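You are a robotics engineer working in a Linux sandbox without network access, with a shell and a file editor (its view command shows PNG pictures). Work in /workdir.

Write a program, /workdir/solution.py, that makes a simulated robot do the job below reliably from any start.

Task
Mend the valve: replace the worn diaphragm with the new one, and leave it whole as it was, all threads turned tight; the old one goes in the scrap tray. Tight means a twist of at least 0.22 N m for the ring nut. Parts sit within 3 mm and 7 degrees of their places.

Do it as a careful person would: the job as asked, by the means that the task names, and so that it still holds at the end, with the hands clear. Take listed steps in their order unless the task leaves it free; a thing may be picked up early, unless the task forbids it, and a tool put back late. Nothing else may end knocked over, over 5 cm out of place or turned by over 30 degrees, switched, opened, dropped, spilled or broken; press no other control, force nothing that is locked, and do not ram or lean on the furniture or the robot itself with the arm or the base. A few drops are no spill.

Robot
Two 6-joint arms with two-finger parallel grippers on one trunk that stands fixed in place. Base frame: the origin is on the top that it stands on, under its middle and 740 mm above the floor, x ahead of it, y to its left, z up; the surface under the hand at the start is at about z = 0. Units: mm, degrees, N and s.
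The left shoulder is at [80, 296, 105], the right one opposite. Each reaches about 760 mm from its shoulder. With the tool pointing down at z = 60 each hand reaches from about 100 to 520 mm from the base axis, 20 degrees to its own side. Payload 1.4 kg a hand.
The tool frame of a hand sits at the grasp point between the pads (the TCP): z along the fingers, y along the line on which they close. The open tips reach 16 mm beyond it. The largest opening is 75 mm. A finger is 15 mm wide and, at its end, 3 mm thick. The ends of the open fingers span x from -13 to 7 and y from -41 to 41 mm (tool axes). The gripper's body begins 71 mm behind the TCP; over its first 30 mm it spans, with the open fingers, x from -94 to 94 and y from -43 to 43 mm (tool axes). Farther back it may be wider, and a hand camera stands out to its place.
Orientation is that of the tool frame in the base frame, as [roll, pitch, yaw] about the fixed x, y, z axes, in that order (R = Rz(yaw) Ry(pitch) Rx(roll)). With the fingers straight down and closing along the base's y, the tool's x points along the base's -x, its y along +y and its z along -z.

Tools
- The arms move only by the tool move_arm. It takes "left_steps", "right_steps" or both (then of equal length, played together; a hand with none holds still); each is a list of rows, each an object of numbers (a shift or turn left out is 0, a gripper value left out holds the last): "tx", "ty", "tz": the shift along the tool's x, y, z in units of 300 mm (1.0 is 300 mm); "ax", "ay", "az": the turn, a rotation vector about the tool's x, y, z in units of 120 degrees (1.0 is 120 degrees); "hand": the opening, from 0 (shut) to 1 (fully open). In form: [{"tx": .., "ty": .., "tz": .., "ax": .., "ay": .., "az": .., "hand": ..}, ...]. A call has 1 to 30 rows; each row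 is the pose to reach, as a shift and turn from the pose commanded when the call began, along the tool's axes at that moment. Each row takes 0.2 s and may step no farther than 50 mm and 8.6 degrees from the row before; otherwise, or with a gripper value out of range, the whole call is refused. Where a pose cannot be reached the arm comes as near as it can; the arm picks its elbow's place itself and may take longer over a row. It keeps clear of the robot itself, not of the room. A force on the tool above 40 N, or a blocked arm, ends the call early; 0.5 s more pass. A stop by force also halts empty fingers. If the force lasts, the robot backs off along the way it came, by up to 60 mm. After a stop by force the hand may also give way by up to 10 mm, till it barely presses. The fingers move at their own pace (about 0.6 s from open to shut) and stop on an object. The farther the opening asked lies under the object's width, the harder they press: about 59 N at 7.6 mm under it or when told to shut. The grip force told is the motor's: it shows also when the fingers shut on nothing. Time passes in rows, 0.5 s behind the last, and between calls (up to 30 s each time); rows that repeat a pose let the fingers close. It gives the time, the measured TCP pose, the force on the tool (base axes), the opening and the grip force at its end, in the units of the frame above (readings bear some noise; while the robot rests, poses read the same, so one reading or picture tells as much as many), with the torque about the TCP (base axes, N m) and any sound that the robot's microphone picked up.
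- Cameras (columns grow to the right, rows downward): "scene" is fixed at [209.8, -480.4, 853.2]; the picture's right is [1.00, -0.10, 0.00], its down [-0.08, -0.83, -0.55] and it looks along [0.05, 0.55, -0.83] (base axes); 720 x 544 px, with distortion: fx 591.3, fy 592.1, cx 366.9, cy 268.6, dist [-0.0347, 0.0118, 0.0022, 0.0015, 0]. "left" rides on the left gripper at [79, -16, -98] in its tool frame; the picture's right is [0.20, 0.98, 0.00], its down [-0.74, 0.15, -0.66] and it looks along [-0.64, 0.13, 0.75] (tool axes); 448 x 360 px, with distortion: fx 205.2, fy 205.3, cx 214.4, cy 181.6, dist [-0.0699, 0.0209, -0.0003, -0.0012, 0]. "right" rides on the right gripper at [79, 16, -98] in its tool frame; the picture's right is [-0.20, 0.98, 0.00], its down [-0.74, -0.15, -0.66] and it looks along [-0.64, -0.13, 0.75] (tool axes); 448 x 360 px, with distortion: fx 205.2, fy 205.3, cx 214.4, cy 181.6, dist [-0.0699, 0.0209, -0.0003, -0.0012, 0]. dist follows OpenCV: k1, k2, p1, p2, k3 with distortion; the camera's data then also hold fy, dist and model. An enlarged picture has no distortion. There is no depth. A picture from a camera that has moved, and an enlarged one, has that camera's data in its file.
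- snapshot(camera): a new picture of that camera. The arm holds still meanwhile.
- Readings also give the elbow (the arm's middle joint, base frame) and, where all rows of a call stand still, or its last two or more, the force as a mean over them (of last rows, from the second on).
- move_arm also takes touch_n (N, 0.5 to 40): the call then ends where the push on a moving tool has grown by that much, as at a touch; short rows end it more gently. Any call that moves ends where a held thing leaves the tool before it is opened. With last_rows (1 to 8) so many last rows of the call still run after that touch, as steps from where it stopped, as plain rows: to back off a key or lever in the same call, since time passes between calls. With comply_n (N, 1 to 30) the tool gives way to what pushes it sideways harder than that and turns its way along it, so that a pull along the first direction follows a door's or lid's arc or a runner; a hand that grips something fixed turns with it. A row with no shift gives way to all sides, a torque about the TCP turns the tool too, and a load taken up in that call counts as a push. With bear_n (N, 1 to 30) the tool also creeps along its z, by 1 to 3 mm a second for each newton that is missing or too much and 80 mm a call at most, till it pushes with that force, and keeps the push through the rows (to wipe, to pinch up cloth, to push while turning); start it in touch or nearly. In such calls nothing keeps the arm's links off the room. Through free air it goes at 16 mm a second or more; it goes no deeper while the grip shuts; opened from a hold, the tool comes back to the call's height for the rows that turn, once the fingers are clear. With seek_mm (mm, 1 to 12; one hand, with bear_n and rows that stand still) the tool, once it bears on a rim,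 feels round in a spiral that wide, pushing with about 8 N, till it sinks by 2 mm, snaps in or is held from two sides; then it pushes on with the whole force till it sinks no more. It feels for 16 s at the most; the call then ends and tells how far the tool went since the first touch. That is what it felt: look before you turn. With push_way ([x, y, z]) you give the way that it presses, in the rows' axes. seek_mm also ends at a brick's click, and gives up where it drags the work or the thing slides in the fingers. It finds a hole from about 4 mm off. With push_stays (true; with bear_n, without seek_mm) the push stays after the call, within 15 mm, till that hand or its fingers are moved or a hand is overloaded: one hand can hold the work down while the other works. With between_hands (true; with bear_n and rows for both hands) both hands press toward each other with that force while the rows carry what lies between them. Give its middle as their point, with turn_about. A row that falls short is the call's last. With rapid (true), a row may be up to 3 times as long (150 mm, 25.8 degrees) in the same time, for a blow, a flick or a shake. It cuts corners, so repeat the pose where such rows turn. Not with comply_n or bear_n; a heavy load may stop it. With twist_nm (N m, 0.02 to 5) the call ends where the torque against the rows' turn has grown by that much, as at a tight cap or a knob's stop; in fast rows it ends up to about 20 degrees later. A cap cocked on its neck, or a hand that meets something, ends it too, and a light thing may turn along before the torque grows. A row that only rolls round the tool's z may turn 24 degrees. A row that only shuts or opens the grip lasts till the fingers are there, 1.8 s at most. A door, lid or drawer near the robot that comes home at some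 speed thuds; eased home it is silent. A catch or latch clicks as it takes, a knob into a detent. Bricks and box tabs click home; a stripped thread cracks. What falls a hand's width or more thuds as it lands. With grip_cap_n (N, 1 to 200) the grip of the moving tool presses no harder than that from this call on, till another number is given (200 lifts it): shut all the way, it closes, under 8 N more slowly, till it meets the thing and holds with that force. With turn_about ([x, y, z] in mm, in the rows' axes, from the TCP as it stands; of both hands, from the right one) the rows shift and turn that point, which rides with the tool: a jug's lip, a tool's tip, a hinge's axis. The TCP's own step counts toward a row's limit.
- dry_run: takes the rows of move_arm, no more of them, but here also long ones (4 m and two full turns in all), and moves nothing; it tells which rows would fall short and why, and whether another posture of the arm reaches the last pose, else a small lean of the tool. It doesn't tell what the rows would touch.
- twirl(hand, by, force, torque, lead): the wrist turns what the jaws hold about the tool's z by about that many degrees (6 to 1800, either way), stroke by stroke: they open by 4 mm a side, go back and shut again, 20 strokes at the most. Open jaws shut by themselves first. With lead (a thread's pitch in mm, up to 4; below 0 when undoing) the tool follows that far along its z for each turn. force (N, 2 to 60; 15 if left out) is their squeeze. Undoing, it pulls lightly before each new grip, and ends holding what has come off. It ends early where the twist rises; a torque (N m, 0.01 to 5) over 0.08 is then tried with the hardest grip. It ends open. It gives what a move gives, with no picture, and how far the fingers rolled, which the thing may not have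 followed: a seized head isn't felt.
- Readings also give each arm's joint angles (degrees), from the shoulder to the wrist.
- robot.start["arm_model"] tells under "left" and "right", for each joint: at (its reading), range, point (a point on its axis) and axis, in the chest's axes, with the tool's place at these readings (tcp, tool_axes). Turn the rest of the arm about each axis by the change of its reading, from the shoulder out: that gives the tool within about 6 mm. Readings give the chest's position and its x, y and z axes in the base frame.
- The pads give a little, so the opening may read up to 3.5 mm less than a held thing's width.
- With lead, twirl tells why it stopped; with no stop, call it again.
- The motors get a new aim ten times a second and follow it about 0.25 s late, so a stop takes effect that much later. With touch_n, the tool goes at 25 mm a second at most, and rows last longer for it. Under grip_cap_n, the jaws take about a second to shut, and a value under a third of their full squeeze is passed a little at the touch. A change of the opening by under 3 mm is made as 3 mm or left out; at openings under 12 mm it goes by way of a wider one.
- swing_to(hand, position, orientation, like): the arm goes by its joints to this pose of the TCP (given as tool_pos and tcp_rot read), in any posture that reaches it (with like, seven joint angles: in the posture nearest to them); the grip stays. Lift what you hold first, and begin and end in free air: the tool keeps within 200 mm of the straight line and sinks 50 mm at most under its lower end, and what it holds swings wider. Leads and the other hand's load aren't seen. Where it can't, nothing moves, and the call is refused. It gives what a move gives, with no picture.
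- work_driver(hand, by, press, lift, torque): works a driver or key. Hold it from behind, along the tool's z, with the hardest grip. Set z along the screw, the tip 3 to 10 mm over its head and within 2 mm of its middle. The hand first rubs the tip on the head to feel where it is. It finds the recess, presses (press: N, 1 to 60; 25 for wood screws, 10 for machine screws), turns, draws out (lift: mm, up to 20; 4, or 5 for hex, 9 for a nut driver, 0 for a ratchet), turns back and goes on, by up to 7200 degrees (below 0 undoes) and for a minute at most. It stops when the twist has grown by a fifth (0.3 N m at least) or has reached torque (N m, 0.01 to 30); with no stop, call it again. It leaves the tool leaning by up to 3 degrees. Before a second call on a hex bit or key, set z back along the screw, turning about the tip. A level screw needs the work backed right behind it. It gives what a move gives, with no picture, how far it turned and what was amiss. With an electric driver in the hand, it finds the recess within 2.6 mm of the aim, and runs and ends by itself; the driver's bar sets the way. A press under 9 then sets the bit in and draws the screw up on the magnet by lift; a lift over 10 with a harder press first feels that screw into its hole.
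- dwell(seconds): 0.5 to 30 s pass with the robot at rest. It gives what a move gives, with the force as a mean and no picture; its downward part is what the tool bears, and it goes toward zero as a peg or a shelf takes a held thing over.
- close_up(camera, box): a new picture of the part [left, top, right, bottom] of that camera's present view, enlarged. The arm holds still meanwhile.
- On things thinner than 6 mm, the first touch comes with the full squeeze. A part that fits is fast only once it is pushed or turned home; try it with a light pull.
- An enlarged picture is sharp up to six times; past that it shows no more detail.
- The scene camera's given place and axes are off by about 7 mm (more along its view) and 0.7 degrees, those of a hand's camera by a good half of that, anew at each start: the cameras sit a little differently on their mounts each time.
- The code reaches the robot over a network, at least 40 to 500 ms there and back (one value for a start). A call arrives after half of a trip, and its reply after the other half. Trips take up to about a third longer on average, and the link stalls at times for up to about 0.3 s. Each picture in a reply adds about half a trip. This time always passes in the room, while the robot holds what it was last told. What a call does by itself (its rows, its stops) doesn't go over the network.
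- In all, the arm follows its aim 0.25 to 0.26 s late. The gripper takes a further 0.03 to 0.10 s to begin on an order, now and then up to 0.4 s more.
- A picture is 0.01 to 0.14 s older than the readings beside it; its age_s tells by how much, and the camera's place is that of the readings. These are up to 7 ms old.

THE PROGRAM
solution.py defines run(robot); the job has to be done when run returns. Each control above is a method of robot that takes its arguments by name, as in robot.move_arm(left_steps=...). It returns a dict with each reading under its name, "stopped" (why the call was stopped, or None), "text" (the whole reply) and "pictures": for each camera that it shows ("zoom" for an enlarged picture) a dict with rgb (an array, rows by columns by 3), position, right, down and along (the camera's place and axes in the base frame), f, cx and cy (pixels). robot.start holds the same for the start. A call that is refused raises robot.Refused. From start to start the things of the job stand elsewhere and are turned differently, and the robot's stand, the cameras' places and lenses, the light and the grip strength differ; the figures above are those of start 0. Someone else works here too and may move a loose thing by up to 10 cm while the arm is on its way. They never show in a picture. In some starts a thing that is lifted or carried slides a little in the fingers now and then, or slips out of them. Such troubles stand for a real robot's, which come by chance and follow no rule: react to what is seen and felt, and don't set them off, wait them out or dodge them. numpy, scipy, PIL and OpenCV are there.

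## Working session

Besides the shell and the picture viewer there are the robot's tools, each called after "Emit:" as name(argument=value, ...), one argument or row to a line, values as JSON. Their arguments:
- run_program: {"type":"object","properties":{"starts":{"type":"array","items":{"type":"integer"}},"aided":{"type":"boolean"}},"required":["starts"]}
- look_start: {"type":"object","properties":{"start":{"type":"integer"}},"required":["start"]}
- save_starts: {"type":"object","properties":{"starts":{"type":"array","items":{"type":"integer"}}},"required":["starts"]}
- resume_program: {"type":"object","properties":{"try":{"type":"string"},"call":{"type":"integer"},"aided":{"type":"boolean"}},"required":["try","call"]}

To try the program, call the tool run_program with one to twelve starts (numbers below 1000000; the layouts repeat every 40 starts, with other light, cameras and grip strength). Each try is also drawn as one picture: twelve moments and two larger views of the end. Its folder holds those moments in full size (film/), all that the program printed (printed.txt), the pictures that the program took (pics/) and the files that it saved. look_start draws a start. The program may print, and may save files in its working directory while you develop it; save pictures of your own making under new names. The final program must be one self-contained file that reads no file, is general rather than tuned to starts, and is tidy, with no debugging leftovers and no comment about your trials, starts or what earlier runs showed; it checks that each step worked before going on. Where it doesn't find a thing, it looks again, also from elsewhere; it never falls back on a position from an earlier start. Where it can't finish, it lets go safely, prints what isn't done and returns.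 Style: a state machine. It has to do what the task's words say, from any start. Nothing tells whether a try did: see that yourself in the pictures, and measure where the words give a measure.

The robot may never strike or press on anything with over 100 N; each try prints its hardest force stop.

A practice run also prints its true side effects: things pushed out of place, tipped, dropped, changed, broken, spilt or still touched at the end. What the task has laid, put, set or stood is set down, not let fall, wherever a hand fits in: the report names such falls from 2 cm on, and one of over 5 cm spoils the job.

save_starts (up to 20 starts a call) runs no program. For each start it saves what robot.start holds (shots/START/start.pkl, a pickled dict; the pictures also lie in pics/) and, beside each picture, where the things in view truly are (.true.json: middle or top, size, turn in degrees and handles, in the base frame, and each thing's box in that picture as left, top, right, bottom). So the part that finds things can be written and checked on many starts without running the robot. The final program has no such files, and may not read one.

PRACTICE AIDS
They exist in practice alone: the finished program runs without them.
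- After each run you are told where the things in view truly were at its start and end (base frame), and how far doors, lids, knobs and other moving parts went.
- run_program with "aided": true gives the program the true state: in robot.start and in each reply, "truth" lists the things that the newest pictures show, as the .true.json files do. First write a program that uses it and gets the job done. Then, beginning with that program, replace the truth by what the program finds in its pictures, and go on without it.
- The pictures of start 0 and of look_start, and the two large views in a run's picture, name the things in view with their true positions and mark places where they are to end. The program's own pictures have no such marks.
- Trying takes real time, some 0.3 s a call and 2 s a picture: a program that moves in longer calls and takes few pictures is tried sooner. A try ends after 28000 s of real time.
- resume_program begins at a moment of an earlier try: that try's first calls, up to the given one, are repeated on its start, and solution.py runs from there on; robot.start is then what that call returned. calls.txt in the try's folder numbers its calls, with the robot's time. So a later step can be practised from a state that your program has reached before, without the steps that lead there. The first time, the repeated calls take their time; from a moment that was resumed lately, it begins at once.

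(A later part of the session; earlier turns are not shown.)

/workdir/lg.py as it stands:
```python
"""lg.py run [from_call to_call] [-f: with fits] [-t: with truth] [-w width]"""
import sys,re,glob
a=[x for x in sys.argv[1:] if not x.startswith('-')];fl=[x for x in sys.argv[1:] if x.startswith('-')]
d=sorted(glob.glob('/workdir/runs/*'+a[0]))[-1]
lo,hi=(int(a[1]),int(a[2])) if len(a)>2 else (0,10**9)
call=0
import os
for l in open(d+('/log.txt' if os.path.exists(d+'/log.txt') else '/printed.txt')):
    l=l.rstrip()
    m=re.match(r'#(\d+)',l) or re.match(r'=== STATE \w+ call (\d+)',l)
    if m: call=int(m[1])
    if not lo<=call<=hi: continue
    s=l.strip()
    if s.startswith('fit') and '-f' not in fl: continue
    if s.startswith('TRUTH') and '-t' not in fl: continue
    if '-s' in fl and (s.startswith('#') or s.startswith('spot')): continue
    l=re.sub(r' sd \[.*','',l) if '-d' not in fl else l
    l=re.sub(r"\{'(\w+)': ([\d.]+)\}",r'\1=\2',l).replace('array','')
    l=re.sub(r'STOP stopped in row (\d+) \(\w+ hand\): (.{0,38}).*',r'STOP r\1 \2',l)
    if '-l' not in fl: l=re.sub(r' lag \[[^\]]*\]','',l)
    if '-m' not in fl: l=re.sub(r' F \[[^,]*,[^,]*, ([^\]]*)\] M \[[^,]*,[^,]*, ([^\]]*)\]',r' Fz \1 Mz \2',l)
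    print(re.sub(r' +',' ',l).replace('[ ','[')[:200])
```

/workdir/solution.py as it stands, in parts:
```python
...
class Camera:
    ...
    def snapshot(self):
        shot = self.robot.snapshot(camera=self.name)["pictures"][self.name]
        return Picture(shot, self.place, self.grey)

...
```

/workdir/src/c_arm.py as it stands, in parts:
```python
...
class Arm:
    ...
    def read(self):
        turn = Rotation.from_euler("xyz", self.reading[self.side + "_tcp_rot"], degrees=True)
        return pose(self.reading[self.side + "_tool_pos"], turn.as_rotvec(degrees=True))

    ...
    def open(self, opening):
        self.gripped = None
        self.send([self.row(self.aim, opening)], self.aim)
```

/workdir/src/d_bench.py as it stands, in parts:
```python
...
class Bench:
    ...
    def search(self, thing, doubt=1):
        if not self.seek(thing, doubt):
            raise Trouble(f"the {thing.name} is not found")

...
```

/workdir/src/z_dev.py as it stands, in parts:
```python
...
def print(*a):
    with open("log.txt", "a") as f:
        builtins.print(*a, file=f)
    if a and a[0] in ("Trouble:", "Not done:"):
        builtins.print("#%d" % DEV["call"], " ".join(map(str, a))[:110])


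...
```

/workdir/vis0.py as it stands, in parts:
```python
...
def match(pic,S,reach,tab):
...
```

```bash
cd /workdir && cat > nutyaw.py <<'E'
import glob,re
rows=[]
for d in sorted(glob.glob('runs/02[5-9]_start*')+glob.glob('runs/03[013]_start*')):
    try: L=open(d+'/log.txt').read().split('\n')
    except: continue
    yaw=None;at={};seq=[];st=None
    for l in L:
        m=re.match(r'=== STATE (\w+)',l)
        if m: st=m[1]; at[st]=yaw
        m=re.search(r'TRUTH ring nut \(\[[^,]*, [^,]*, ([\d.]+)\], \d+\) (\S+)',l)
        if m:
            yaw=float(m[2])
            if st=='TIGHTEN_NUT': seq.append((float(m[1]),yaw))
    if 'WITHDRAW' in at and at.get('TIGHTEN_NUT') is not None and seq:
        rows.append((at['WITHDRAW'],at['TIGHTEN_NUT'],at['LIFT_CYLINDER'],d[5:],seq[-1][0]))
for r in sorted(rows): print('end %4.0f  put back %4.0f  diff %4.0f  after undo %4.0f %s z%.0f'%(r[0],r[1],(r[0]-r[1]+180)%360-180,r[2],r[3],r[4]))
E
python3 nutyaw.py
```

```text
end  -98  put back  -35  diff  -63  after undo  -34 028_start177 z72
end  -88  put back   -4  diff  -84  after undo   -4 026_start127 z72
end  -85  put back   -7  diff  -78  after undo   -6 025_start123 z72
end  -82  put back  -19  diff  -63  after undo  -21 031_start235 z72
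end  -72  put back   -9  diff  -63  after undo   -9 033_start283 z72
end  -69  put back   -9  diff  -60  after undo   -8 026_start133 z72
end  -68  put back   -6  diff  -62  after undo   -7 031_start234 z72
end  -67  put back   -7  diff  -60  after undo   -8 031_start213 z72
end  -67  put back   -4  diff  -63  after undo   -4 025_start129 z72
end  -65  put back   -3  diff  -62  after undo   -4 026_start140 z72
end  -65  put back   -2  diff  -63  after undo   -4 028_start178 z72
end  -65  put back   -2  diff  -63  after undo   -3 025_start126 z72
end  -65  put back   -1  diff  -64  after undo    0 033_start294 z72
end  -65  put back    0  diff  -65  after undo    0 028_start180 z72
end  -64  put back    0  diff  -64  after undo   -3 026_start152 z72
end  -63  put back   -2  diff  -61  after undo   -3 028_start131 z72
end  -63  put back   -1  diff  -62  after undo   -2 026_start122 z72
end  -63  put back   -1  diff  -62  after undo    0 028_start179 z72
end  -63  put back   -1  diff  -62  after undo    0 031_start181 z72
end  -63  put back    0  diff  -63  after undo    0 033_start289 z72
end  -63  put back    0  diff  -63  after undo    0 033_start307 z72
end  -63  put back    0  diff  -63  after undo    1 033_start280 z72
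end  -63  put back    1  diff  -64  after undo    0 031_start233 z72
end  -63  put back    1  diff  -64  after undo    1 033_start282 z72
end  -62  put back    0  diff  -62  after undo   -2 028_start165 z72
end  -62  put back    1  diff  -63  after undo    2 033_start288 z72
end  -62  put back    1  diff  -63  after undo    3 026_start135 z72
end  -61  put back    1  diff  -62  after undo   -1 033_start303 z72
end  -61  put back    1  diff  -62  after undo    1 025_start125 z72
end  -61  put back    1  diff  -62  after undo    2 026_start143 z72
end  -61  put back    2  diff  -63  after undo    1 026_start144 z72
end  -60  put back    0  diff  -60  after undo   -3 026_start156 z72
end  -60  put back    2  diff  -62  after undo    1 025_start120 z72
end  -60  put back    3  diff  -63  after undo    3 031_start226 z72
end  -59  put back    4  diff  -63  after undo    0 031_start221 z72
end  -59  put back    4  diff  -63  after undo    1 026_start148 z72
end  -59  put back    4  diff  -63  after undo    5 031_start215 z72
end  -58  put back    4  diff  -62  after undo    6 031_start225 z72
end  -57  put back    4  diff  -61  after undo    6 033_start281 z72
end  -56  put back    5  diff  -61  after undo    4 025_start121 z72
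end  -55  put back    7  diff  -62  after undo    3 028_start103 z72
end  -55  put back    8  diff  -63  after undo    3 033_start304 z72
end  -52  put back   11  diff  -63  after undo    0 033_start286 z72
end  -20  put back   -2  diff  -18  after undo   -2 025_start127 z72
end  -19  put back   -1  diff  -18  after undo   -2 033_start284 z72
end  -13  put back   -2  diff  -11  after undo   -2 031_start207 z72
end  -12  put back    1  diff  -13  after undo    1 031_start212 z72
end  -11  put back   -1  diff  -10  after undo   -1 031_start176 z72
end   -5  put back    3  diff   -8  after undo    1 028_start182 z72
end   -2  put back   -1  diff   -1  after undo   -1 028_start171 z72
end   -2  put back    1  diff   -3  after undo    3 026_start158 z72
end   -1  put back   26  diff  -27  after undo    0 028_start170 z72
end   22  put back   -1  diff   23  after undo   -5 025_start131 z72
end   83  put back    4  diff   79  after undo    1 026_start157 z72
end  152  put back   -2  diff  154  after undo   -2 025_start134 z72
```

```bash
cd /workdir && cat > nutseq.py <<'E'
import glob,re,sys
for name in sys.argv[1:]:
    d=glob.glob('runs/'+name)[0]
    L=open(d+'/log.txt').read().split('\n')
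    yaw=None;seq=[];st=None;tot=0
    for l in L:
        m=re.match(r'=== STATE (\w+)',l)
        if m: st=m[1]
        m=re.search(r'TRUTH ring nut \(\[[^,]*, [^,]*, ([\d.]+)\], (\d+)\) (\S+)',l)
        if m:
            y=float(m[3])
            if st=='TIGHTEN_NUT':
                dy=(yaw-y+40)%360-40; tot+=dy
                seq.append('%s%s:%d'%(m[1][:-2],'t'+m[2] if m[2]!='0' else '',tot))
            yaw=y
    print(name,' '.join(seq))
E
python3 nutseq.py 033_start289 033_start307 033_start286 031_start235 026_start127 025_start123 025_start127 033_start284 031_start207 031_start212 031_start176 028_start182 028_start171 026_start158 028_start170 025_start131 026_start157 025_start134
```

```text
033_start289 77:219 76:437 76:653 75:872 74:1090 73:1306 72:1501 72:1502 72:1503
033_start307 77:221 76:440 76:656 76:657 75:876 74:1094 73:1311 72:1502 72:1503
033_start286 77:217 77:212 76:433 76:429 76:647 75:865 74:1085 74:1081 73:1297 73:1296 73:1291 73:1292 72:1503
031_start235 78:-1 77:217 76:438 76:437 76:655 75:870 74:1091 73:1309 72:1498 72:1500 72:1502 72:1503
026_start127 77:219 77:436 77:437 76:656 75:875 74:1093 73:1308 73:1309 73:1308 72:1522 72:1523 72:1524
025_start123 77:220 76:439 76:656 75:875 74:1094 73:1312 72:1514 72:1515 72:1516 72:1517 72:1518
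025_start127 77:218 76:434 76:435 76:434 76:654 75:873 74:1091 73:1310 72:1451 72:1452 72:1457 72:1458
033_start284 77:217 76:436 76:654 75:871 74:1088 73:1307 72:1442 72:1444 72:1446 72:1448 72:1450 72:1452 72:1454 72:1456 72:1458
031_start207 77:218 76:435 76:655 76:654 75:872 74:1089 73:1309 72:1445 72:1447 72:1449 72:1451
031_start212 78:-1 77:216 76:435 76:653 75:870 74:1089 73:1308 72:1434 72:1435 72:1437 72:1440 72:1443 72:1445 72:1447 72:1449 72:1451 72:1453 72:1454 72:1453
031_start176 77:219 76:437 76:654 75:874 74:1093 73:1310 72:1450
028_start182 77:219 76:437 76:656 75:877 74:1097 74:1096 73:1313 72:1448
028_start171 77:222 76:441 75:659 75:878 74:1099 74:1100 73:1319 72:1440 72:1441
026_start158 77:221 77:220 76:439 76:438 76:654 75:874 74:1093 74:1092 73:1306 73:1307 73:1306 72:1443
028_start170 77:221 76:440 76:439 76:657 76:656 75:875 74:1094 73:1312 73:1311 72:1459 72:1460 72:1462 72:1464 72:1466 72:1467
025_start131 78:1 79t1:220 72:221 72:224 78:444 77:663 76:880 76:881 75:1100 74:1319 73:1537 72:1756 72:1776 72:1777
026_start157 78:-1 80t1:218 78:219 78:218 77:437 76:656 76:874 76:873 75:1090 74:1310 73:1528 73:1527 72:1716 72:1717 72:1718 72:1720 72:1721
025_start134 78:219 77:437 76:655 75:876 74:1095 73:1311 72:1531 72:1532 72:1645 72:1646
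```

```bash
cd /workdir && grep -n "^ *nut\|note nut\| nut \[" runs/033_start284/log.txt | head; cat > nutz.py <<'E'
import glob,re,numpy as np
rows=[]
for d in sorted(glob.glob('runs/02[5-9]_start*')+glob.glob('runs/03[013]_start*')):
    try: L=open(d+'/log.txt').read().split('\n')
    except: continue
    yaw=None;st=None;tot=0;z=[];done=False;cyl=None
    for l in L:
        m=re.match(r'=== STATE (\w+)',l)
        if m: st=m[1]; done|=st=='WITHDRAW'
        m=re.search(r'TRUTH ring nut \(\[[^,]*, [^,]*, ([\d.]+)\], (\d+)\) (\S+)',l)
        if m:
            y=float(m[3])
            if st=='TIGHTEN_NUT': tot+=(yaw-y+40)%360-40
            yaw=y
        m=re.search(r'TRUTH air cylinder (.*)',l)
        if m: cyl=m[1]
        m=re.match(r'\s*nut \[\s*\S+\s+\S+\s+([\d.]+)\s*\] ([\d.]+)',l)
        if m: z.append((float(m[1]),float(m[2])))
    if done and len(z)>=2: rows.append((tot,z[0][0],z[-1][0],z[-1][0]-z[0][0],z[-1][1],d[5:],cyl))
for r in sorted(rows):
    if not 1499<r[0]<1507: print('%5d z0 %.2f z1 %.2f d %.2f tilt %.1f %s %s'%r)
for tag,sel in (('early',lambda t:t<1480),('usual',lambda t:1499<t<1507)):
    a=np.array([r[1:4] for r in rows if sel(r[0])]); print(tag,len(a),a.mean(0).round(3),(a.std(0)/len(a)**.5).round(3))
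E
python3 nutz.py
```

```text
75:     note nut [307.56 191.95  63.51] 0.12909057929379933
521:     note nut [307.59 192.02  63.55] 0.15892131497654927
early 0 nan nan
usual 0 nan nan/workdir/nutz.py:23: RuntimeWarning: Mean of empty slice.
  a=np.array([r[1:4] for r in rows if sel(r[0])]); print(tag,len(a),a.mean(0).round(3),(a.std(0)/len(a)**.5).round(3))
numpy/_core/_methods.py:144: RuntimeWarning: invalid value encountered in scalar divide
  ret = ret.dtype.type(ret / rcount)
numpy/_core/_methods.py:222: RuntimeWarning: Degrees of freedom <= 0 for slice
  ret = _var(a, axis=axis, dtype=dtype, out=out, ddof=ddof,
numpy/_core/_methods.py:180: RuntimeWarning: invalid value encountered in divide
  arrmean = um.true_divide(arrmean, div, out=arrmean,
numpy/_core/_methods.py:214: RuntimeWarning: invalid value encountered in scalar divide
  ret = ret.dtype.type(ret / rcount)
```

```bash
cd /workdir && sed -i "s/r'\\\\s\*nut \\\\\[/r'\\\\s*note nut \\\\[/" nutz.py && grep -n "note nut" nutz.py && python3 nutz.py
```

```text
17:        m=re.match(r'\s*note nut \[\s*\S+\s+\S+\s+([\d.]+)\s*\] ([\d.]+)',l)
 1441 z0 63.41 z1 63.30 d -0.11 tilt 0.5 028_start171 ([310.0, 100.0, 107.0], 0) -91.0
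 1443 z0 63.55 z1 63.41 d -0.14 tilt 0.3 026_start158 ([310.0, -150.0, 107.0], 0) -90.0
 1448 z0 63.94 z1 63.46 d -0.48 tilt 0.4 028_start182 ([310.0, 100.0, 107.0], 0) -89.0
 1450 z0 63.81 z1 63.04 d -0.77 tilt 0.1 031_start176 ([310.0, 100.0, 107.0], 0) -92.0
 1451 z0 63.49 z1 63.49 d 0.00 tilt 0.4 031_start207 ([310.0, 200.0, 107.0], 0) -88.0
 1453 z0 63.56 z1 63.36 d -0.20 tilt 0.2 031_start212 ([310.0, 200.0, 107.0], 0) -89.0
 1458 z0 63.51 z1 63.55 d 0.04 tilt 0.2 033_start284 ([310.0, 200.0, 107.0], 0) -91.0
 1458 z0 63.68 z1 63.63 d -0.05 tilt 0.3 025_start127 ([310.0, 200.0, 107.0], 0) -99.0
 1467 z0 63.52 z1 63.23 d -0.29 tilt 0.1 028_start170 ([310.0, -100.0, 107.0], 0) -89.0
 1518 z0 63.77 z1 63.34 d -0.43 tilt 0.3 025_start123 ([261.0, -200.0, 107.0], 0) -93.0
 1524 z0 63.75 z1 63.40 d -0.35 tilt 0.2 026_start127 ([311.0, 200.0, 107.0], 0) -84.0
 1646 z0 63.43 z1 63.21 d -0.22 tilt 0.5 025_start134 ([310.0, 99.0, 107.0], 0) -97.0
 1721 z0 63.50 z1 63.31 d -0.19 tilt 0.2 026_start157 ([310.0, 100.0, 107.0], 0) -106.0
 1777 z0 63.70 z1 62.98 d -0.72 tilt 0.4 025_start131 ([311.0, 100.0, 107.0], 0) -129.0
early 9 [63.608 63.386 -0.222] [0.054 0.056 0.082]
usual 41 [63.612 63.232 -0.38 ] [0.041 0.029 0.035]
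```

```bash
cd /workdir && cat > t_tight.py <<'E'
def run(robot):
    side = "left"
    def note(tag, r):
        s = robot.snapshot(camera=side)
        T = {t["name"]: t for t in s["truth"]}
        snd = [l for l in r["text"].split("\n") if "sound" in l.lower() or "crack" in l.lower() or "click" in l.lower()] if "text" in r and tag != "start" else ""
        print(tag, "roll", r[side + "_joint angles"][-1], "twist", r[side + "_torque"][2], "F", r[side + "_ft_force"], "grip", r[side + "_finger_force"],
              "nut", T["ring nut"]["yaw"], "cyl", T["air cylinder"]["yaw"], T["air cylinder"]["centre"], snd)
    note("start", robot.start)
    def roll(a, n=1):
        for k in range(n):
            note(a, robot.move_arm(**{side + "_steps": [{"az": a / 120}]}))
    robot.move_arm(left_steps=[{"hand": 0.95}])
    robot.move_arm(left_steps=[{"az": -20 / 120}, {"az": -40 / 120}])
    note("grip", robot.move_arm(left_steps=[{"hand": 0}], grip_cap_n=200))
    roll(3, 30)
E
cp t_tight.py solution.py
```

```text
(no output)
```

Emit:
resume_program(
  try="040_start439",
  call=299,
  aided=true,
)

```text
start 439: the program ran to its end; ended at 588 s after 65 calls; force stops 0; side effects: dv bonnet is still touched; picture: runs/042_start439/film.png
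truly, at the start (base frame, mm): new diaphragm middle [233.0, 83.0, 13.0], turned -37.0 degrees; air cylinder middle [310.0, 200.0, 107.0], turned -90.0 degrees; ring nut middle [310.0, 200.0, 72.0], turned -90.0 degrees; scrap tray top [370.0, -130.0, 4.0], turned -90.0 degrees; leaflet middle [500.0, 287.0, 133.0], turned -92.0 degrees; scrap tray middle [370.0, -130.0, 16.0], turned -90.0 degrees
truly, at the end (base frame, mm): air cylinder middle [310.0, 201.0, 107.0], turned -86.0 degrees; ring nut middle [310.0, 200.0, 72.0], turned 5.0 degrees; worn diaphragm middle [374.0, -133.0, 17.0], turned -130.0 degrees; scrap tray top [370.0, -130.0, 4.0], turned -90.0 degrees; leaflet middle [500.0, 287.0, 133.0], turned -92.0 degrees; scrap tray middle [370.0, -130.0, 16.0], turned -90.0 degrees
07.0] []
3 roll 31.7 twist 0.59 F [-2.1, -0.5, 0.3] grip 57.9 nut 0.0 cyl -89.0 [310.0, 200.0, 107.0] []
3 roll 29.1 twist 0.85 F [0.0, -2.5, 0.6] grip 55.8 nut 0.0 cyl -89.0 [310.0, 200.0, 107.0] []
3 roll 27.6 twist 1.02 F [-3.9, 1.7, -0.2] grip 54.9 nut 0.0 cyl -89.0 [310.0, 200.0, 107.0] []
3 roll 26.4 twist 1.16 F [3.6, 1.2, -0.2] grip 55.1 nut 0.0 cyl -89.0 [310.0, 200.0, 107.0] []
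3 roll 24.8 twist 1.23 F [-4.3, 2.5, -0.7] grip 56.3 nut 0.0 cyl -89.0 [310.0, 200.0, 107.0] []
3 roll 21.6 twist 1.32 F [-2.9, 1.2, 0.3] grip 58.0 nut 0.0 cyl -89.0 [310.0, 200.0, 107.0] []
3 roll 15.9 twist 0.65 F [-0.3, -0.5, 0.3] grip 52.7 nut 0.0 cyl -89.0 [310.0, 200.0, 107.0] []
3 roll 13.3 twist 0.74 F [-0.7, 1.4, 0.1] grip 51.7 nut 0.0 cyl -89.0 [310.0, 200.0, 107.0] []
3 roll 11.5 twist 0.94 F [-1.6, 0.9, -0.2] grip 51.0 nut 0.0 cyl -89.0 [310.0, 200.0, 107.0] []
3 roll 4.1 twist 0.11 F [2.3, -0.1, -1.6] grip 41.6 nut 5.0 cyl -89.0 [310.0, 200.0, 107.0] []
3 roll 2.2 twist 0.07 F [-1.0, 1.7, -2.1] grip 41.0 nut 5.0 cyl -89.0 [310.0, 200.0, 107.0] []
3 roll -0.5 twist 0.05 F [-1.0, 1.2, -0.9] grip 42.2 nut 5.0 cyl -89.0 [310.0, 200.0, 107.0] []
3 roll -3.0 twist 0.08 F [2.9, -1.5, 0.1] grip 41.7 nut 5.0 cyl -89.0 [310.0, 200.0, 107.0] []
3 roll -5.8 twist 0.12 F [4.2, -1.3, 0.8] grip 42.0 nut 5.0 cyl -89.0 [310.0, 200.0, 107.0] []
3 roll -8.3 twist 0.12 F [2.2, -2.8, 0.5] grip 42.3 nut 5.0 cyl -89.0 [310.0, 200.0, 107.0] []
3 roll -10.9 twist 0.06 F [1.6, -0.4, 1.1] grip 42.4 nut 5.0 cyl -89.0 [310.0, 200.0, 107.0] []
3 roll -13.6 twist 0.11 F [0.2, 0.1, -0.2] grip 42.1 nut 5.0 cyl -88.0 [310.0, 200.0, 107.0] []
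3 roll -16.1 twist 0.05 F [-0.4, -1.4, -1.1] grip 41.8 nut 5.0 cyl -87.0 [309.0, 201.0, 107.0] []
3 roll -18.6 twist 0.05 F [3.7, 0.1, 2.3] grip 42.3 nut 5.0 cyl -87.0 [309.0, 201.0, 107.0] []
3 roll -21.0 twist 0.07 F [4.5, -1.6, 0.4] grip 42.0 nut 5.0 cyl -87.0 [309.0, 201.0, 107.0] []
3 roll -23.8 twist 0.07 F [5.0, -2.8, 1.3] grip 41.6 nut 5.0 cyl -87.0 [309.0, 201.0, 107.0] []
3 roll -26.4 twist 0.11 F [2.3, -1.1, -0.2] grip 41.6 nut 5.0 cyl -87.0 [309.0, 201.0, 107.0] []
3 roll -28.9 twist 0.07 F [4.5, -3.2, 1.7] grip 41.7 nut 5.0 cyl -87.0 [310.0, 201.0, 107.0] []
3 roll -31.6 twist 0.09 F [-0.6, -0.6, 0.3] grip 41.6 nut 5.0 cyl -87.0 [310.0, 201.0, 107.0] []
3 roll -34.3 twist 0.15 F [2.2, -1.3, -0.2] grip 41.4 nut 5.0 cyl -86.0 [310.0, 201.0, 107.0] []
3 roll -36.7 twist 0.15 F [4.2, -2.7, 1.8] grip 41.7 nut 5.0 cyl -86.0 [310.0, 201.0, 107.0] []
```

```bash
cd /workdir && tail -12 runs/040_start437/calls.txt | tr '\n' ';'; cat > t_back.py <<'E'
def run(robot):
    side = "left"
    out = []
    def note(r):
        s = robot.snapshot(camera=side)
        T = {t["name"]: t for t in s["truth"]}
        out.append("%d:%.2f" % (T["ring nut"]["yaw"], r[side + "_torque"][2]))
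    print(robot.start[side + "_finger_force"], robot.start[side + "_gripper_width"])
    note(robot.start)
    for k in range(60):
        note(robot.move_arm(**{side + "_steps": [{"az": (-1 if k < 14 else -2) / 120}]}))
    print(" ".join(out))
E
cp t_back.py solution.py
```

```text
318 468.0 s move_arm;319 468.9 s move_arm;320 469.8 s move_arm;321 470.7 s move_arm;322 471.6 s move_arm;323 472.7 s move_arm;324 473.5 s move_arm;325 473.7 s close_up;326 474.2 s close_up;327 475.8 s move_arm;328 477.9 s move_arm;329 483.2 s move_arm;
```

Emit:
resume_program(
  try="040_start437",
  call=322,
  aided=true,
)

```text
start 437: the program ran to its end; ended at 537 s after 121 calls; force stops 0; side effects: dv nut is still touched; picture: runs/043_start437/film.png
truly, at the start (base frame, mm): new diaphragm middle [213.0, -82.0, 13.0], turned -139.0 degrees; air cylinder middle [310.0, 100.0, 107.0], turned -90.0 degrees; ring nut middle [310.0, 100.0, 72.0], turned -90.0 degrees; scrap tray top [335.0, -132.0, 4.0], turned 27.0 degrees; scrap tray middle [335.0, -132.0, 16.0], turned 27.0 degrees; leaflet middle [618.0, -14.0, 133.0], turned -104.0 degrees
truly, at the end (base frame, mm): air cylinder middle [310.0, 99.0, 107.0], turned -91.0 degrees; ring nut middle [310.0, 100.0, 72.0], turned 35.0 degrees; worn diaphragm middle [337.0, -136.0, 17.0], turned -108.0 degrees; scrap tray top [335.0, -132.0, 4.0], turned 27.0 degrees; scrap tray middle [335.0, -132.0, 16.0], turned 27.0 degrees; leaflet middle [618.0, -14.0, 133.0], turned -104.0 degrees
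28.4 53.0
-66:0.57 -66:0.28 -66:0.17 -66:0.02 -66:0.00 -66:-0.11 -66:-0.20 -66:-0.34 -66:-0.50 -65:-0.46 -64:-0.38 -63:-0.36 -61:-0.38 -60:-0.31 -59:-0.28 -57:-0.22 -54:-0.14 -51:-0.13 -50:-0.09 -48:-0.11 -46:-0.13 -43:-0.11 -42:-0.09 -40:-0.12 -38:-0.09 -35:-0.14 -34:-0.10 -31:-0.13 -30:-0.13 -28:-0.09 -26:-0.08 -23:-0.13 -22:-0.11 -20:-0.13 -18:-0.08 -16:-0.14 -13:-0.10 -12:-0.13 -9:-0.06 -7:-0.16 -6:-0.04 -3:-0.14 -1:-0.10 1:-0.11 3:-0.11 5:-0.11 7:-0.15 9:-0.11 11:-0.12 13:-0.09 14:-0.09 16:-0.11 19:-0.11 21:-0.10 23:-0.06 25:-0.12 27:-0.08 29:-0.10 31:-0.10 33:-0.10 35:-0.05
```

Emit:
resume_program(
  try="040_start439",
  call=299,
  aided=true,
)

```text
start 439: the program ran to its end; ended at 631 s after 121 calls; force stops 0; side effects: dv nut is still touched; picture: runs/044_start439/film.png
truly, at the start (base frame, mm): new diaphragm middle [233.0, 83.0, 13.0], turned -37.0 degrees; air cylinder middle [310.0, 200.0, 107.0], turned -90.0 degrees; ring nut middle [310.0, 200.0, 72.0], turned -90.0 degrees; scrap tray top [370.0, -130.0, 4.0], turned -90.0 degrees; leaflet middle [500.0, 287.0, 133.0], turned -92.0 degrees; scrap tray middle [370.0, -130.0, 16.0], turned -90.0 degrees
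truly, at the end (base frame, mm): air cylinder middle [310.0, 200.0, 107.0], turned -89.0 degrees; ring nut middle [310.0, 200.0, 73.0], turned 100.0 degrees; worn diaphragm middle [374.0, -133.0, 17.0], turned -130.0 degrees; scrap tray top [370.0, -130.0, 4.0], turned -90.0 degrees; leaflet middle [500.0, 287.0, 133.0], turned -92.0 degrees; scrap tray middle [370.0, -130.0, 16.0], turned -90.0 degrees
28.8 52.9
0:0.71 0:0.47 0:0.41 0:0.20 0:0.20 0:0.04 0:-0.09 0:-0.31 0:-0.40 0:-0.41 3:-0.14 5:-0.12 6:-0.16 6:-0.09 8:-0.13 10:-0.15 10:-0.42 12:-0.39 15:-0.13 17:-0.10 20:-0.11 22:-0.11 24:-0.11 26:-0.16 28:-0.17 30:-0.12 32:-0.11 34:-0.09 36:-0.11 38:-0.11 40:-0.14 42:-0.16 44:-0.02 46:-0.15 48:-0.10 50:-0.14 52:-0.16 54:-0.11 56:-0.16 58:-0.14 60:-0.14 62:-0.13 64:-0.13 65:-0.12 68:-0.12 70:-0.16 72:-0.08 74:-0.10 75:-0.11 78:-0.13 80:-0.11 82:-0.08 84:-0.17 86:-0.12 88:-0.10 91:-0.10 92:-0.12 94:-0.11 96:-0.15 98:-0.10 100:-0.13
```

```bash
cd /workdir && cp final_v1.py solution.py; python3 lg.py 033_start284 238 400 -t -m -l | cut -c1-190 | tail -120
```

```text
#238 [315] l bear<fit<<lambda> n10 {'bear_n': 4, 'push_way': [0.24222752842299333, 0.0013657749185477304, 0.970218511023656]}: at [304.3 193. 108. ] lag [-0.3 -0. -1.3 -0.1 0.1 0.1] F [3.1, 
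 note seated miss [-0.66 0.28 -0.36 0.17 0.4 0. ]
#240 [316] l open<let_go<fit n1 : at [304.9 193.5 105.1] lag [-0.2 -0.3 1.8 0.1 0.2 0.2] F [1.3, -0.7, 1.3] M [0.02, 0.06, -0.01] w 52.5 g 0.0
#241 [319] l shift<let_go<fit n11 : at [304.4 193.6 184.1] lag [0.3 -0.4 4.8 0.3 0.7 0.2] F [-2.4, 1.3, -4.0] M [-0.06, -0.06, 0.01] w 52.5 g 0.1
 note released [-0.81 0.24 0.26 0.41 1.14 -0. ]
Done: air cylinder fitted
=== STATE TIGHTEN_NUT call 243 real 486 error [('left', ([-0.6, -0.9, -2.7, 1.6, 2.7, -0. ])), ('right', ([0., 0., 0., 0., 0., 0.]))]
#245 [321] l go<cross<travel n2 : at [307.1 192.4 184.2] lag [0.7 -0.5 -0.2 0.1 0.5 0.3] F [-0.7, 0.8, 0.2] M [-0.02, 0.02, -0.02] w 75.0 g 0.0
#247 [325] l go<straddled<__enter__ n14 touch_n=15: at [310.1 190.9 115.2] lag [-2.2 1. -0.2 0.4 0.9 -0.1] F [-1.1, 1.0, -0.1] M [-0.01, -0.02, -0.03] w 75.0 g 0.1
#249 [326] l settle<straddled<__enter__ n1 : at [308.3 192.2 113.9] lag [-2.6 1.1 0.9 0.2 0.1 -0.1] F [4.0, 0.1, 2.0] M [0.0, 0.04, 0.03] w 75.0 g 0.1
#250 [328] l shift<glide<straddled n4 touch_n=15: at [307.5 192.8 102. ] lag [-2.2 0.3 0.6 0.2 0.1 -0.1] F [1.6, 0.1, 0.8] M [0.0, 0.06, 0.0] w 75.0 g 0.1
#251 [329] l shift<glide<straddled n4 touch_n=15: at [308.2 191.8 91.5] lag [-2.7 0.6 -1.4 0.4 0.6 0. ] F [0.7, 1.3, 0.9] M [-0.02, 0.04, -0.01] w 75.0 g 0.0
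#253 [331] l roll<release<grip n6 : at [307.9 190.7 87.5] lag [-2.6 1.6 2.5 -0.1 0. 0.6] F [5.3, -0.2, 1.9] M [0.04, 0.08, -0.05] w 75.0 g 0.0
#254 [333] l grip<grip<run_down n1 grip_cap_n=25: at [310.5 191.3 88.1] lag [-4.6 0.6 1.3 -0. 0.8 0.3] F [1.8, -0.6, 0.8] M [0.1, -0.06, -0.01] w 53.7 g 24.5
#255 [334] l shift<run_down<tighten n1 : at [310.7 191.5 87.8] lag [-3.1 0.2 -2.9 0. 0.9 0.3] F [2.4, 0.2, 5.3] M [0.13, -0.02, -0.01] w 53.7 g 25.4
 TRUTH ring nut ([310.0, 200.0, 77.0], 0) 142.0
#256 [339] l roll<run_down<tighten n19 twist_nm=0.2: at [309.2 193. 83.2] lag [-0.7 -1.4 2.5 -0.2 0.2 -1.2] F [3.0, -2.3, -0.8] M [-0.09, -0.19, 0.14] w 53.5 g 24.0
#257 [340] l open<release<grip n1 : at [308.7 192.6 83. ] lag [-0.2 -1. 2.7 -0.2 0.2 -0.6] F [3.0, -1.9, 1.3] M [0.05, -0.01, 0.07] w 72.5 g 0.1
#258 [340] l shift<release<grip n1 : at [307.4 193.4 84.3] lag [1.1 -1.8 6. -0.3 0.1 -0.3] F [0.4, -0.5, -1.9] M [0.0, -0.06, 0.01] w 72.5 g 0.1
#259 [343] l roll<release<grip n10 : at [307.7 191.7 88.5] lag [0.2 0.9 -1.4 -0.2 0.2 1. ] F [3.9, -0.5, 1.2] M [0.05, 0.04, -0.08] w 72.5 g 0.1
#260 [345] l grip<grip<run_down n1 grip_cap_n=25: at [310.5 191.9 88.4] lag [-2.6 0.7 -1.3 -0.1 0.8 0.5] F [0.5, -0.4, 1.2] M [0.03, 0.04, -0.04] w 53.1 g 25.4
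 TRUTH ring nut ([310.0, 200.0, 76.0], 0) -77.0
#261 [350] l roll<run_down<tighten n19 twist_nm=0.2: at [308.9 192.4 85.3] lag [-1. 0.2 1.8 -0.3 -0.2 -0.6] F [3.0, -1.7, 0.3] M [-0.24, 0.01, 0.1] w 53.1 g 25.0
#262 [351] l open<release<grip n1 : at [309. 191.8 87.2] lag [-1.1 0.8 -0.1 -0.1 0.2 -0.5] F [2.1, -0.5, 1.1] M [-0.02, -0.01, 0.07] w 72.1 g 0.0
#263 [354] l roll<release<grip n10 : at [307.7 191.7 88.2] lag [0.2 0.9 -1.1 -0.3 -0. 0.9] F [2.1, -2.2, -1.2] M [-0.05, -0.02, -0.05] w 72.1 g 0.1
#264 [356] l grip<grip<run_down n1 grip_cap_n=25: at [310.4 191. 88. ] lag [-2.5 1.6 -0.9 -0. 0.8 0.6] F [1.3, -0.9, 0.7] M [0.1, 0.05, -0.07] w 53.7 g 25.0
 TRUTH ring nut ([310.0, 200.0, 76.0], 0) 65.0
#265 [361] l roll<run_down<tighten n19 twist_nm=0.2: at [309.6 192.6 85.2] lag [-1.6 -0.1 1.9 -0.4 0.1 -0.9] F [4.5, -1.8, -0.1] M [-0.12, 0.04, 0.14] w 53.7 g 25.2
#266 [362] l open<release<grip n1 : at [309.1 193.1 85.1] lag [-1.1 -0.6 2. -0.5 -0.1 -0.7] F [2.1, -0.9, -0.9] M [0.01, -0.06, 0.06] w 71.7 g 0.0
#267 [363] l shift<release<grip n1 : at [308. 194. 88.1] lag [-0. -1.5 1.5 -0.4 0.2 -0.4] F [3.1, -1.9, -0.3] M [0.04, -0.02, 0.09] w 71.7 g 0.1
#268 [366] l roll<release<grip n11 : at [307.1 191.8 90.2] lag [0.9 0.7 -0.6 -0.2 -0. 0.8] F [5.0, -1.5, 1.3] M [0.05, 0.0, -0.14] w 71.7 g 0.0
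#269 [366] l settle<grip<run_down n1 : at [306.9 192. 87.9] lag [1.6 0.3 -1. -0.2 0.1 0.9] F [2.5, -1.3, 1.3] M [0.02, 0.06, -0.03] w 71.7 g 0.1
#270 [368] l grip<grip<run_down n1 grip_cap_n=25: at [310.6 191. 87.9] lag [-2.1 1.3 -1. -0. 0.9 0.6] F [2.5, -0.7, 0.1] M [0.06, 0.13, -0.07] w 53.9 g 25.2
 TRUTH ring nut ([310.0, 200.0, 75.0], 0) -152.0
#271 [373] l roll<run_down<tighten n19 twist_nm=0.2: at [309.2 192.6 84.9] lag [-0.7 -0.3 2. -0.4 -0.1 -1.1] F [3.1, -0.9, 0.8] M [-0.23, -0.19, 0.11] w 53.7 g 25.6
#272 [374] l open<release<grip n1 : at [308.9 191.9 87.5] lag [-0.4 0.4 -0.6 0. 0.4 -0.2] F [1.9, -1.0, -0.1] M [0.02, 0.0, 0.03] w 71.7 g 0.1
#273 [377] l roll<release<grip n10 : at [308.1 191.3 87.8] lag [0.4 1. -0.9 -0.3 0.2 0.9] F [3.9, -1.2, 1.3] M [0.02, 0.11, -0.09] w 71.7 g 0.0
#274 [378] l grip<grip<run_down n1 grip_cap_n=25: at [310.8 191.3 87.7] lag [-2.3 1. -0.8 -0.2 0.6 0.8] F [1.7, -1.2, 0.6] M [0.11, -0.06, -0.01] w 53.1 g 26.0
 TRUTH ring nut ([310.0, 200.0, 74.0], 0) -9.0
#275 [384] l roll<run_down<tighten n19 twist_nm=0.2: at [309.4 192.9 84.6] lag [-0.9 -0.6 2.3 -0.4 -0. -1. ] F [4.4, -1.4, 0.5] M [-0.17, -0.05, 0.09] w 53.1 g 25.2
#276 [385] l open<release<grip n1 : at [309.2 192.5 87.7] lag [-0.7 -0.2 -0.8 -0.1 0.4 -0.2] F [1.7, -1.4, 1.1] M [0.07, -0.03, 0.04] w 72.1 g 0.0
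#277 [388] l roll<release<grip n11 : at [307.9 192.4 87.6] lag [0.6 -0.1 -0.7 -0.2 0.1 1. ] F [3.8, -1.2, 1.3] M [0.03, 0.06, -0.06] w 72.1 g 0.0
#278 [389] l grip<grip<run_down n1 grip_cap_n=25: at [310.2 191.3 87.5] lag [-1.7 1. -0.6 -0.1 0.7 0.7] F [2.0, -0.2, -0.5] M [-0.01, -0.14, -0.05] w 53.5 g 25.1
 TRUTH ring nut ([310.0, 200.0, 73.0], 0) 132.0
#279 [395] l roll<run_down<tighten n19 twist_nm=0.2: at [309.1 192.1 85. ] lag [-0.6 0.2 1.9 -0. -0.1 -0.4] F [2.9, -1.2, 0.8] M [-0.07, 0.0, 0.07] w 53.5 g 25.1
#280 [396] l open<release<grip n1 : at [309.5 192.2 86. ] lag [-1. 0.1 0.9 0.1 0.1 -0.2] F [2.2, -1.8, 0.3] M [0.0, -0.01, 0.05] w 71.5 g 0.1
#281 [398] l roll<release<grip n11 : at [308.7 191.2 87.2] lag [-0.2 1.1 -0.3 -0. -0.2 0.8] F [4.0, -2.1, 1.1] M [0.05, 0.03, -0.05] w 71.5 g 0.0
#282 [400] l grip<grip<run_down n1 grip_cap_n=25: at [310.3 190.8 88. ] lag [-1.8 1.5 -1.1 0.1 0.6 0.7] F [2.1, 0.0, 0.7] M [0.09, 0.3, -0.11] w 53.9 g 25.4
 TRUTH ring nut ([310.0, 200.0, 72.0], 0) -3.0
#283 [404] l roll<run_down<tighten n19 twist_nm=0.2: at [306.8 192.8 83.4] lag [1.7 -0.5 3.5 2.1 -3.4 -74.9] F [-0.8, 1.7, -0.8] M [-0.16, 0.17, -0.05] w 53.1 g 21.4 STOP r14 the torque grew
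#284 [406] l open<release<grip n1 : at [306.8 192.7 83.4] lag [1.3 -0.3 2.7 0. -0. -1.3] F [-1.3, 0.4, -1.2] M [-0.03, -0.03, -0.05] w 72.1 g 0.1
#285 [406] l shift<release<grip n1 : at [306.1 193.2 85. ] lag [2. -0.8 5.2 -0.1 -0.2 -1.1] F [-1.4, 1.3, -1.7] M [-0.01, -0.06, -0.04] w 72.1 g 0.1
#286 [407] l roll<release<grip n3 : at [307.7 191.2 88.6] lag [-0.5 1.6 -0.8 -0.1 0.3 -0.6] F [2.9, -2.2, 1.7] M [0.01, 0.0, -0.09] w 72.1 g 0.1
#287 [409] l grip<grip<pull_up n1 grip_cap_n=32: at [307.7 193. 88.4] lag [-0.5 -0.2 -0.6 -0.4 0.3 -0.8] F [-1.1, 0.1, 0.1] M [0.11, -0.02, -0.07] w 53.5 g 29.9
#288 [410] l roll<pull_up<tighten n1 : at [307.5 193. 88.3] lag [-0.3 -0.2 -0.5 -0.3 0.1 -2.5] F [-4.8, -0.7, -0.4] M [0.33, -0.09, 0.1] w 53.5 g 30.5
 TRUTH ring nut ([310.0, 200.0, 72.0], 0) -5.0
#289 [411] l roll<pull_up<tighten n1 : at [307.3 192.5 88.2] lag [-0.1 0.3 -0.4 -0.1 0.1 -1. ] F [-3.3, 0.5, -0.1] M [0.29, -0.07, 0.16] w 53.5 g 30.1
 TRUTH ring nut ([310.0, 200.0, 72.0], 0) -7.0
#290 [411] l roll<pull_up<tighten n1 : at [307.3 192.2 88. ] lag [-0.1 0.6 -0.2 -0.1 0.2 -1. ] F [-5.3, 0.6, -0.2] M [0.41, 0.03, 0.14] w 53.5 g 29.9
 TRUTH ring nut ([310.0, 200.0, 72.0], 0) -9.0
#291 [412] l roll<pull_up<tighten n1 : at [307. 192.2 88.1] lag [0.2 0.6 -0.3 0. 0.2 -1. ] F [-1.9, 1.1, 0.1] M [0.25, -0.14, 0.1] w 53.5 g 29.8
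 TRUTH ring nut ([310.0, 200.0, 72.0], 0) -11.0
#292 [413] l roll<pull_up<tighten n1 : at [307.1 192.5 88. ] lag [0.1 0.3 -0.2 0.1 0.2 -1.2] F [-2.1, -0.7, 0.7] M [0.32, -0.08, 0.09] w 53.5 g 29.6
 TRUTH ring nut ([310.0, 200.0, 72.0], 0) -13.0
#293 [414] l roll<pull_up<tighten n1 : at [307.1 192.6 87.9] lag [0.1 0.2 -0.1 0.1 0.2 -0.9] F [-2.5, 0.6, -0.7] M [0.35, -0.14, 0.15] w 53.5 g 29.3
 TRUTH ring nut ([310.0, 200.0, 72.0], 0) -15.0
#294 [414] l roll<pull_up<tighten n1 : at [307.1 192.6 87.9] lag [0.1 0.2 -0.1 0.1 0.2 -1. ] F [-2.5, -0.3, 0.1] M [0.37, -0.1, 0.12] w 53.5 g 29.8
 TRUTH ring nut ([310.0, 200.0, 72.0], 0) -17.0
#295 [415] l roll<pull_up<tighten n1 : at [307. 192.6 87.8] lag [0.2 0.2 -0. 0.2 0.1 -0.9] F [-3.3, 0.7, 0.4] M [0.31, -0.17, 0.1] w 53.5 g 29.6
 TRUTH ring nut ([310.0, 200.0, 72.0], 0) -19.0
#296 [416] l roll<pull_up<tighten n1 : at [307. 192.5 87.8] lag [0.2 0.3 -0. 0.2 0.2 -0.9] F [-5.1, 0.5, 0.0] M [0.32, -0.16, 0.13] w 53.5 g 29.6
#297 [417] l roll<pull_up<tighten n1 : at [306.8 192. 87.8] lag [0.4 0.8 -0. 0.2 0.1 -2.3] F [-3.3, 1.5, -0.3] M [0.11, -0.12, 0.4] w 53.5 g 29.6
#298 [418] l roll<pull_up<tighten n1 : at [306.9 192.2 87.9] lag [0.3 0.6 -0.1 0.2 0.1 -1.3] F [-1.6, 1.2, 0.8] M [-0.09, 0.08, 0.36] w 53.5 g 29.5
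#299 [418] l roll<pull_up<tighten n1 : at [307.9 191.6 87.9] lag [-0.7 1.2 -0.1 0.5 0.2 -0.8] F [-1.0, -0.4, 0.2] M [0.2, 0.02, 0.31] w 53.2 g 29.5
#300 [419] l roll<pull_up<tighten n1 : at [308.8 191.2 87.9] lag [-1.6 1.6 -0.1 0.6 0.3 -0.3] F [-0.5, 0.9, 0.0] M [0.02, -0.07, 0.21] w 53.1 g 27.9
#301 [420] l roll<pull_up<tighten n1 : at [309.2 190.9 88. ] lag [-2. 1.9 -0.2 0.7 0.4 -0.3] F [-1.5, 0.7, -0.1] M [-0.04, -0.03, 0.3] w 52.9 g 31.1
#302 [422] l open<release<grip n1 : at [307.5 191.6 88.2] lag [-0.3 1.2 -0.4 0.4 -0.1 0.8] F [-0.2, 0.2, -0.4] M [-0.06, -0.02, 0.1] w 71.8 g 0.0
#303 [423] l roll<release<grip n6 : at [307.1 191.6 87.7] lag [0.1 1.2 0.1 -0.1 -0.7 2.4] F [1.3, -0.1, -0.6] M [0.09, -0.04, -0.09] w 71.8 g 0.1
#304 [425] l grip<grip<run_down n1 grip_cap_n=25: at [310.5 191. 87.5] lag [-3.3 1.8 0.3 0.2 0.8 0.8] F [2.6, -1.9, 0.9] M [-0.04, -0.15, 0.02] w 53.1 g 25.4
#305 [426] l shift<run_down<tighten n1 : at [310.7 191. 87.3] lag [-2.8 1.4 -3.6 0.1 0.8 0.7] F [4.1, -1.9, 3.6] M [0.03, 0.0, -0.03] w 53.1 g 25.3
#306 [427] l roll<run_down<tighten n19 twist_nm=0.2: at [310. 188.2 87.3] lag [-1.1 3.7 -2.2 -3.6 7.3 144. ] F [4.0, 0.0, 2.0] M [0.02, 0.03, -0.17] w 53.2 g 20.3 STOP r2 the torque grew by 
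#307 [428] l open<release<grip n1 : at [309.9 189. 87. ] lag [-0.6 1.7 -1.2 -0.3 0.1 1. ] F [1.1, 0.5, 0.4] M [-0.04, 0.03, -0.03] w 72.1 g 0.0
#308 [429] l roll<release<grip n4 : at [309.5 190.5 86.8] lag [-0.2 0.2 -1. -0.3 0.4 -0.4] F [-3.8, 2.1, -1.0] M [0.01, 0.01, 0.1] w 72.1 g 0.1
#309 [430] l settle<grip<pull_up n1 : at [309.1 190.7 86.7] lag [-1.8 0.8 -0.2 -0.3 0.2 -0.4] F [1.1, 0.9, -0.8] M [-0.06, 0.01, -0.01] w 72.1 g 0.1
#310 [430] l settle<grip<pull_up n1 : at [308.3 190.8 87.3] lag [-2.5 1.4 0.1 -0.4 0.1 -0.4] F [1.6, 0.1, -0.1] M [-0.05, -0.06, 0.02] w 72.1 g 0.1
#311 [432] l grip<grip<pull_up n1 grip_cap_n=32: at [308.3 192. 87.2] lag [-2.5 0.2 0.2 -0.7 0.2 0.1] F [0.2, 0.4, -0.3] M [0.04, 0.06, 0.02] w 53.2 g 30.2
#312 [433] l roll<pull_up<tighten n1 : at [307.9 192.1 87.3] lag [-2.1 0.1 0.1 -0.6 0.1 -1.2] F [1.3, -0.1, 1.2] M [0.14, -0.02, 0.21] w 53.2 g 29.6
#313 [433] l roll<pull_up<tighten n1 : at [307.5 191.7 87.1] lag [-1.7 0.5 0.3 -0.4 0.1 -1. ] F [0.9, -0.1, -0.1] M [-0.09, -0.04, 0.24] w 53.1 g 28.9
#314 [434] l roll<pull_up<tighten n1 : at [307.1 191.7 87. ] lag [-1.3 0.5 0.4 -0.5 0. -1.8] F [1.4, 0.5, 0.3] M [-0.25, 0.11, 0.33] w 52.9 g 28.6
#315 [435] l roll<pull_up<tighten n1 : at [307. 191.6 87. ] lag [-1.2 0.6 0.4 -0.2 -0.1 -2.4] F [0.9, 0.8, -0.5] M [-0.07, -0.02, 0.57] w 52.9 g 28.4
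#316 [436] l open<release<where n1 : at [306.3 191.4 87. ] lag [-0.5 0.8 0.4 -0.2 0.1 1.8] F [-0.3, -0.2, -1.5] M [-0.02, 0.0, 0.07] w 72.0 g 0.2
#317 [437] l roll<release<where n1 : at [305.7 192.4 86.6] lag [0.1 -0.2 0.8 -0.1 -0. 1.2] F [-2.7, 1.6, -2.7] M [-0.08, -0.02, 0.09] w 72.0 g 0.0
 note nut [307.59 192.02 63.55] 0.15892131497654927
#320 [439] l go<straddled<__exit__ n4 : at [307. 192.3 112.6] lag [0.8 -0.4 2.4 0.1 -0.3 1.1] F [-3.3, 1.2, -3.0] M [-0.04, -0.05, 0.09] w 72.0 g 0.1
#321 [440] l go<straddled<__exit__ n6 : at [307.1 192.6 181.2] lag [0.7 -0.7 2.8 -0.6 -0.4 1.6] F [0.0, 0.4, -1.0] M [0.09, 0.01, -0.02] w 72.0 g 0.0
Done: ring nut tight
=== STATE WITHDRAW call 321 real 680 error [('left', ([0.5, -0.7, 0.2, 1.5, 2.6, -0.3])), ('right', ([0., 0., 0., 0., 0., 0.]))]
#322 [444] l go<cross<go_home n15 : at [177. 460.5 189.8] lag [-8. -5. 0.2 -0.3 0.5 2.2] F [3.0, 2.3, 2.4] M [0.02, -0.02, -0.04] w 72.0 g 0.1
Done: hands clear
```

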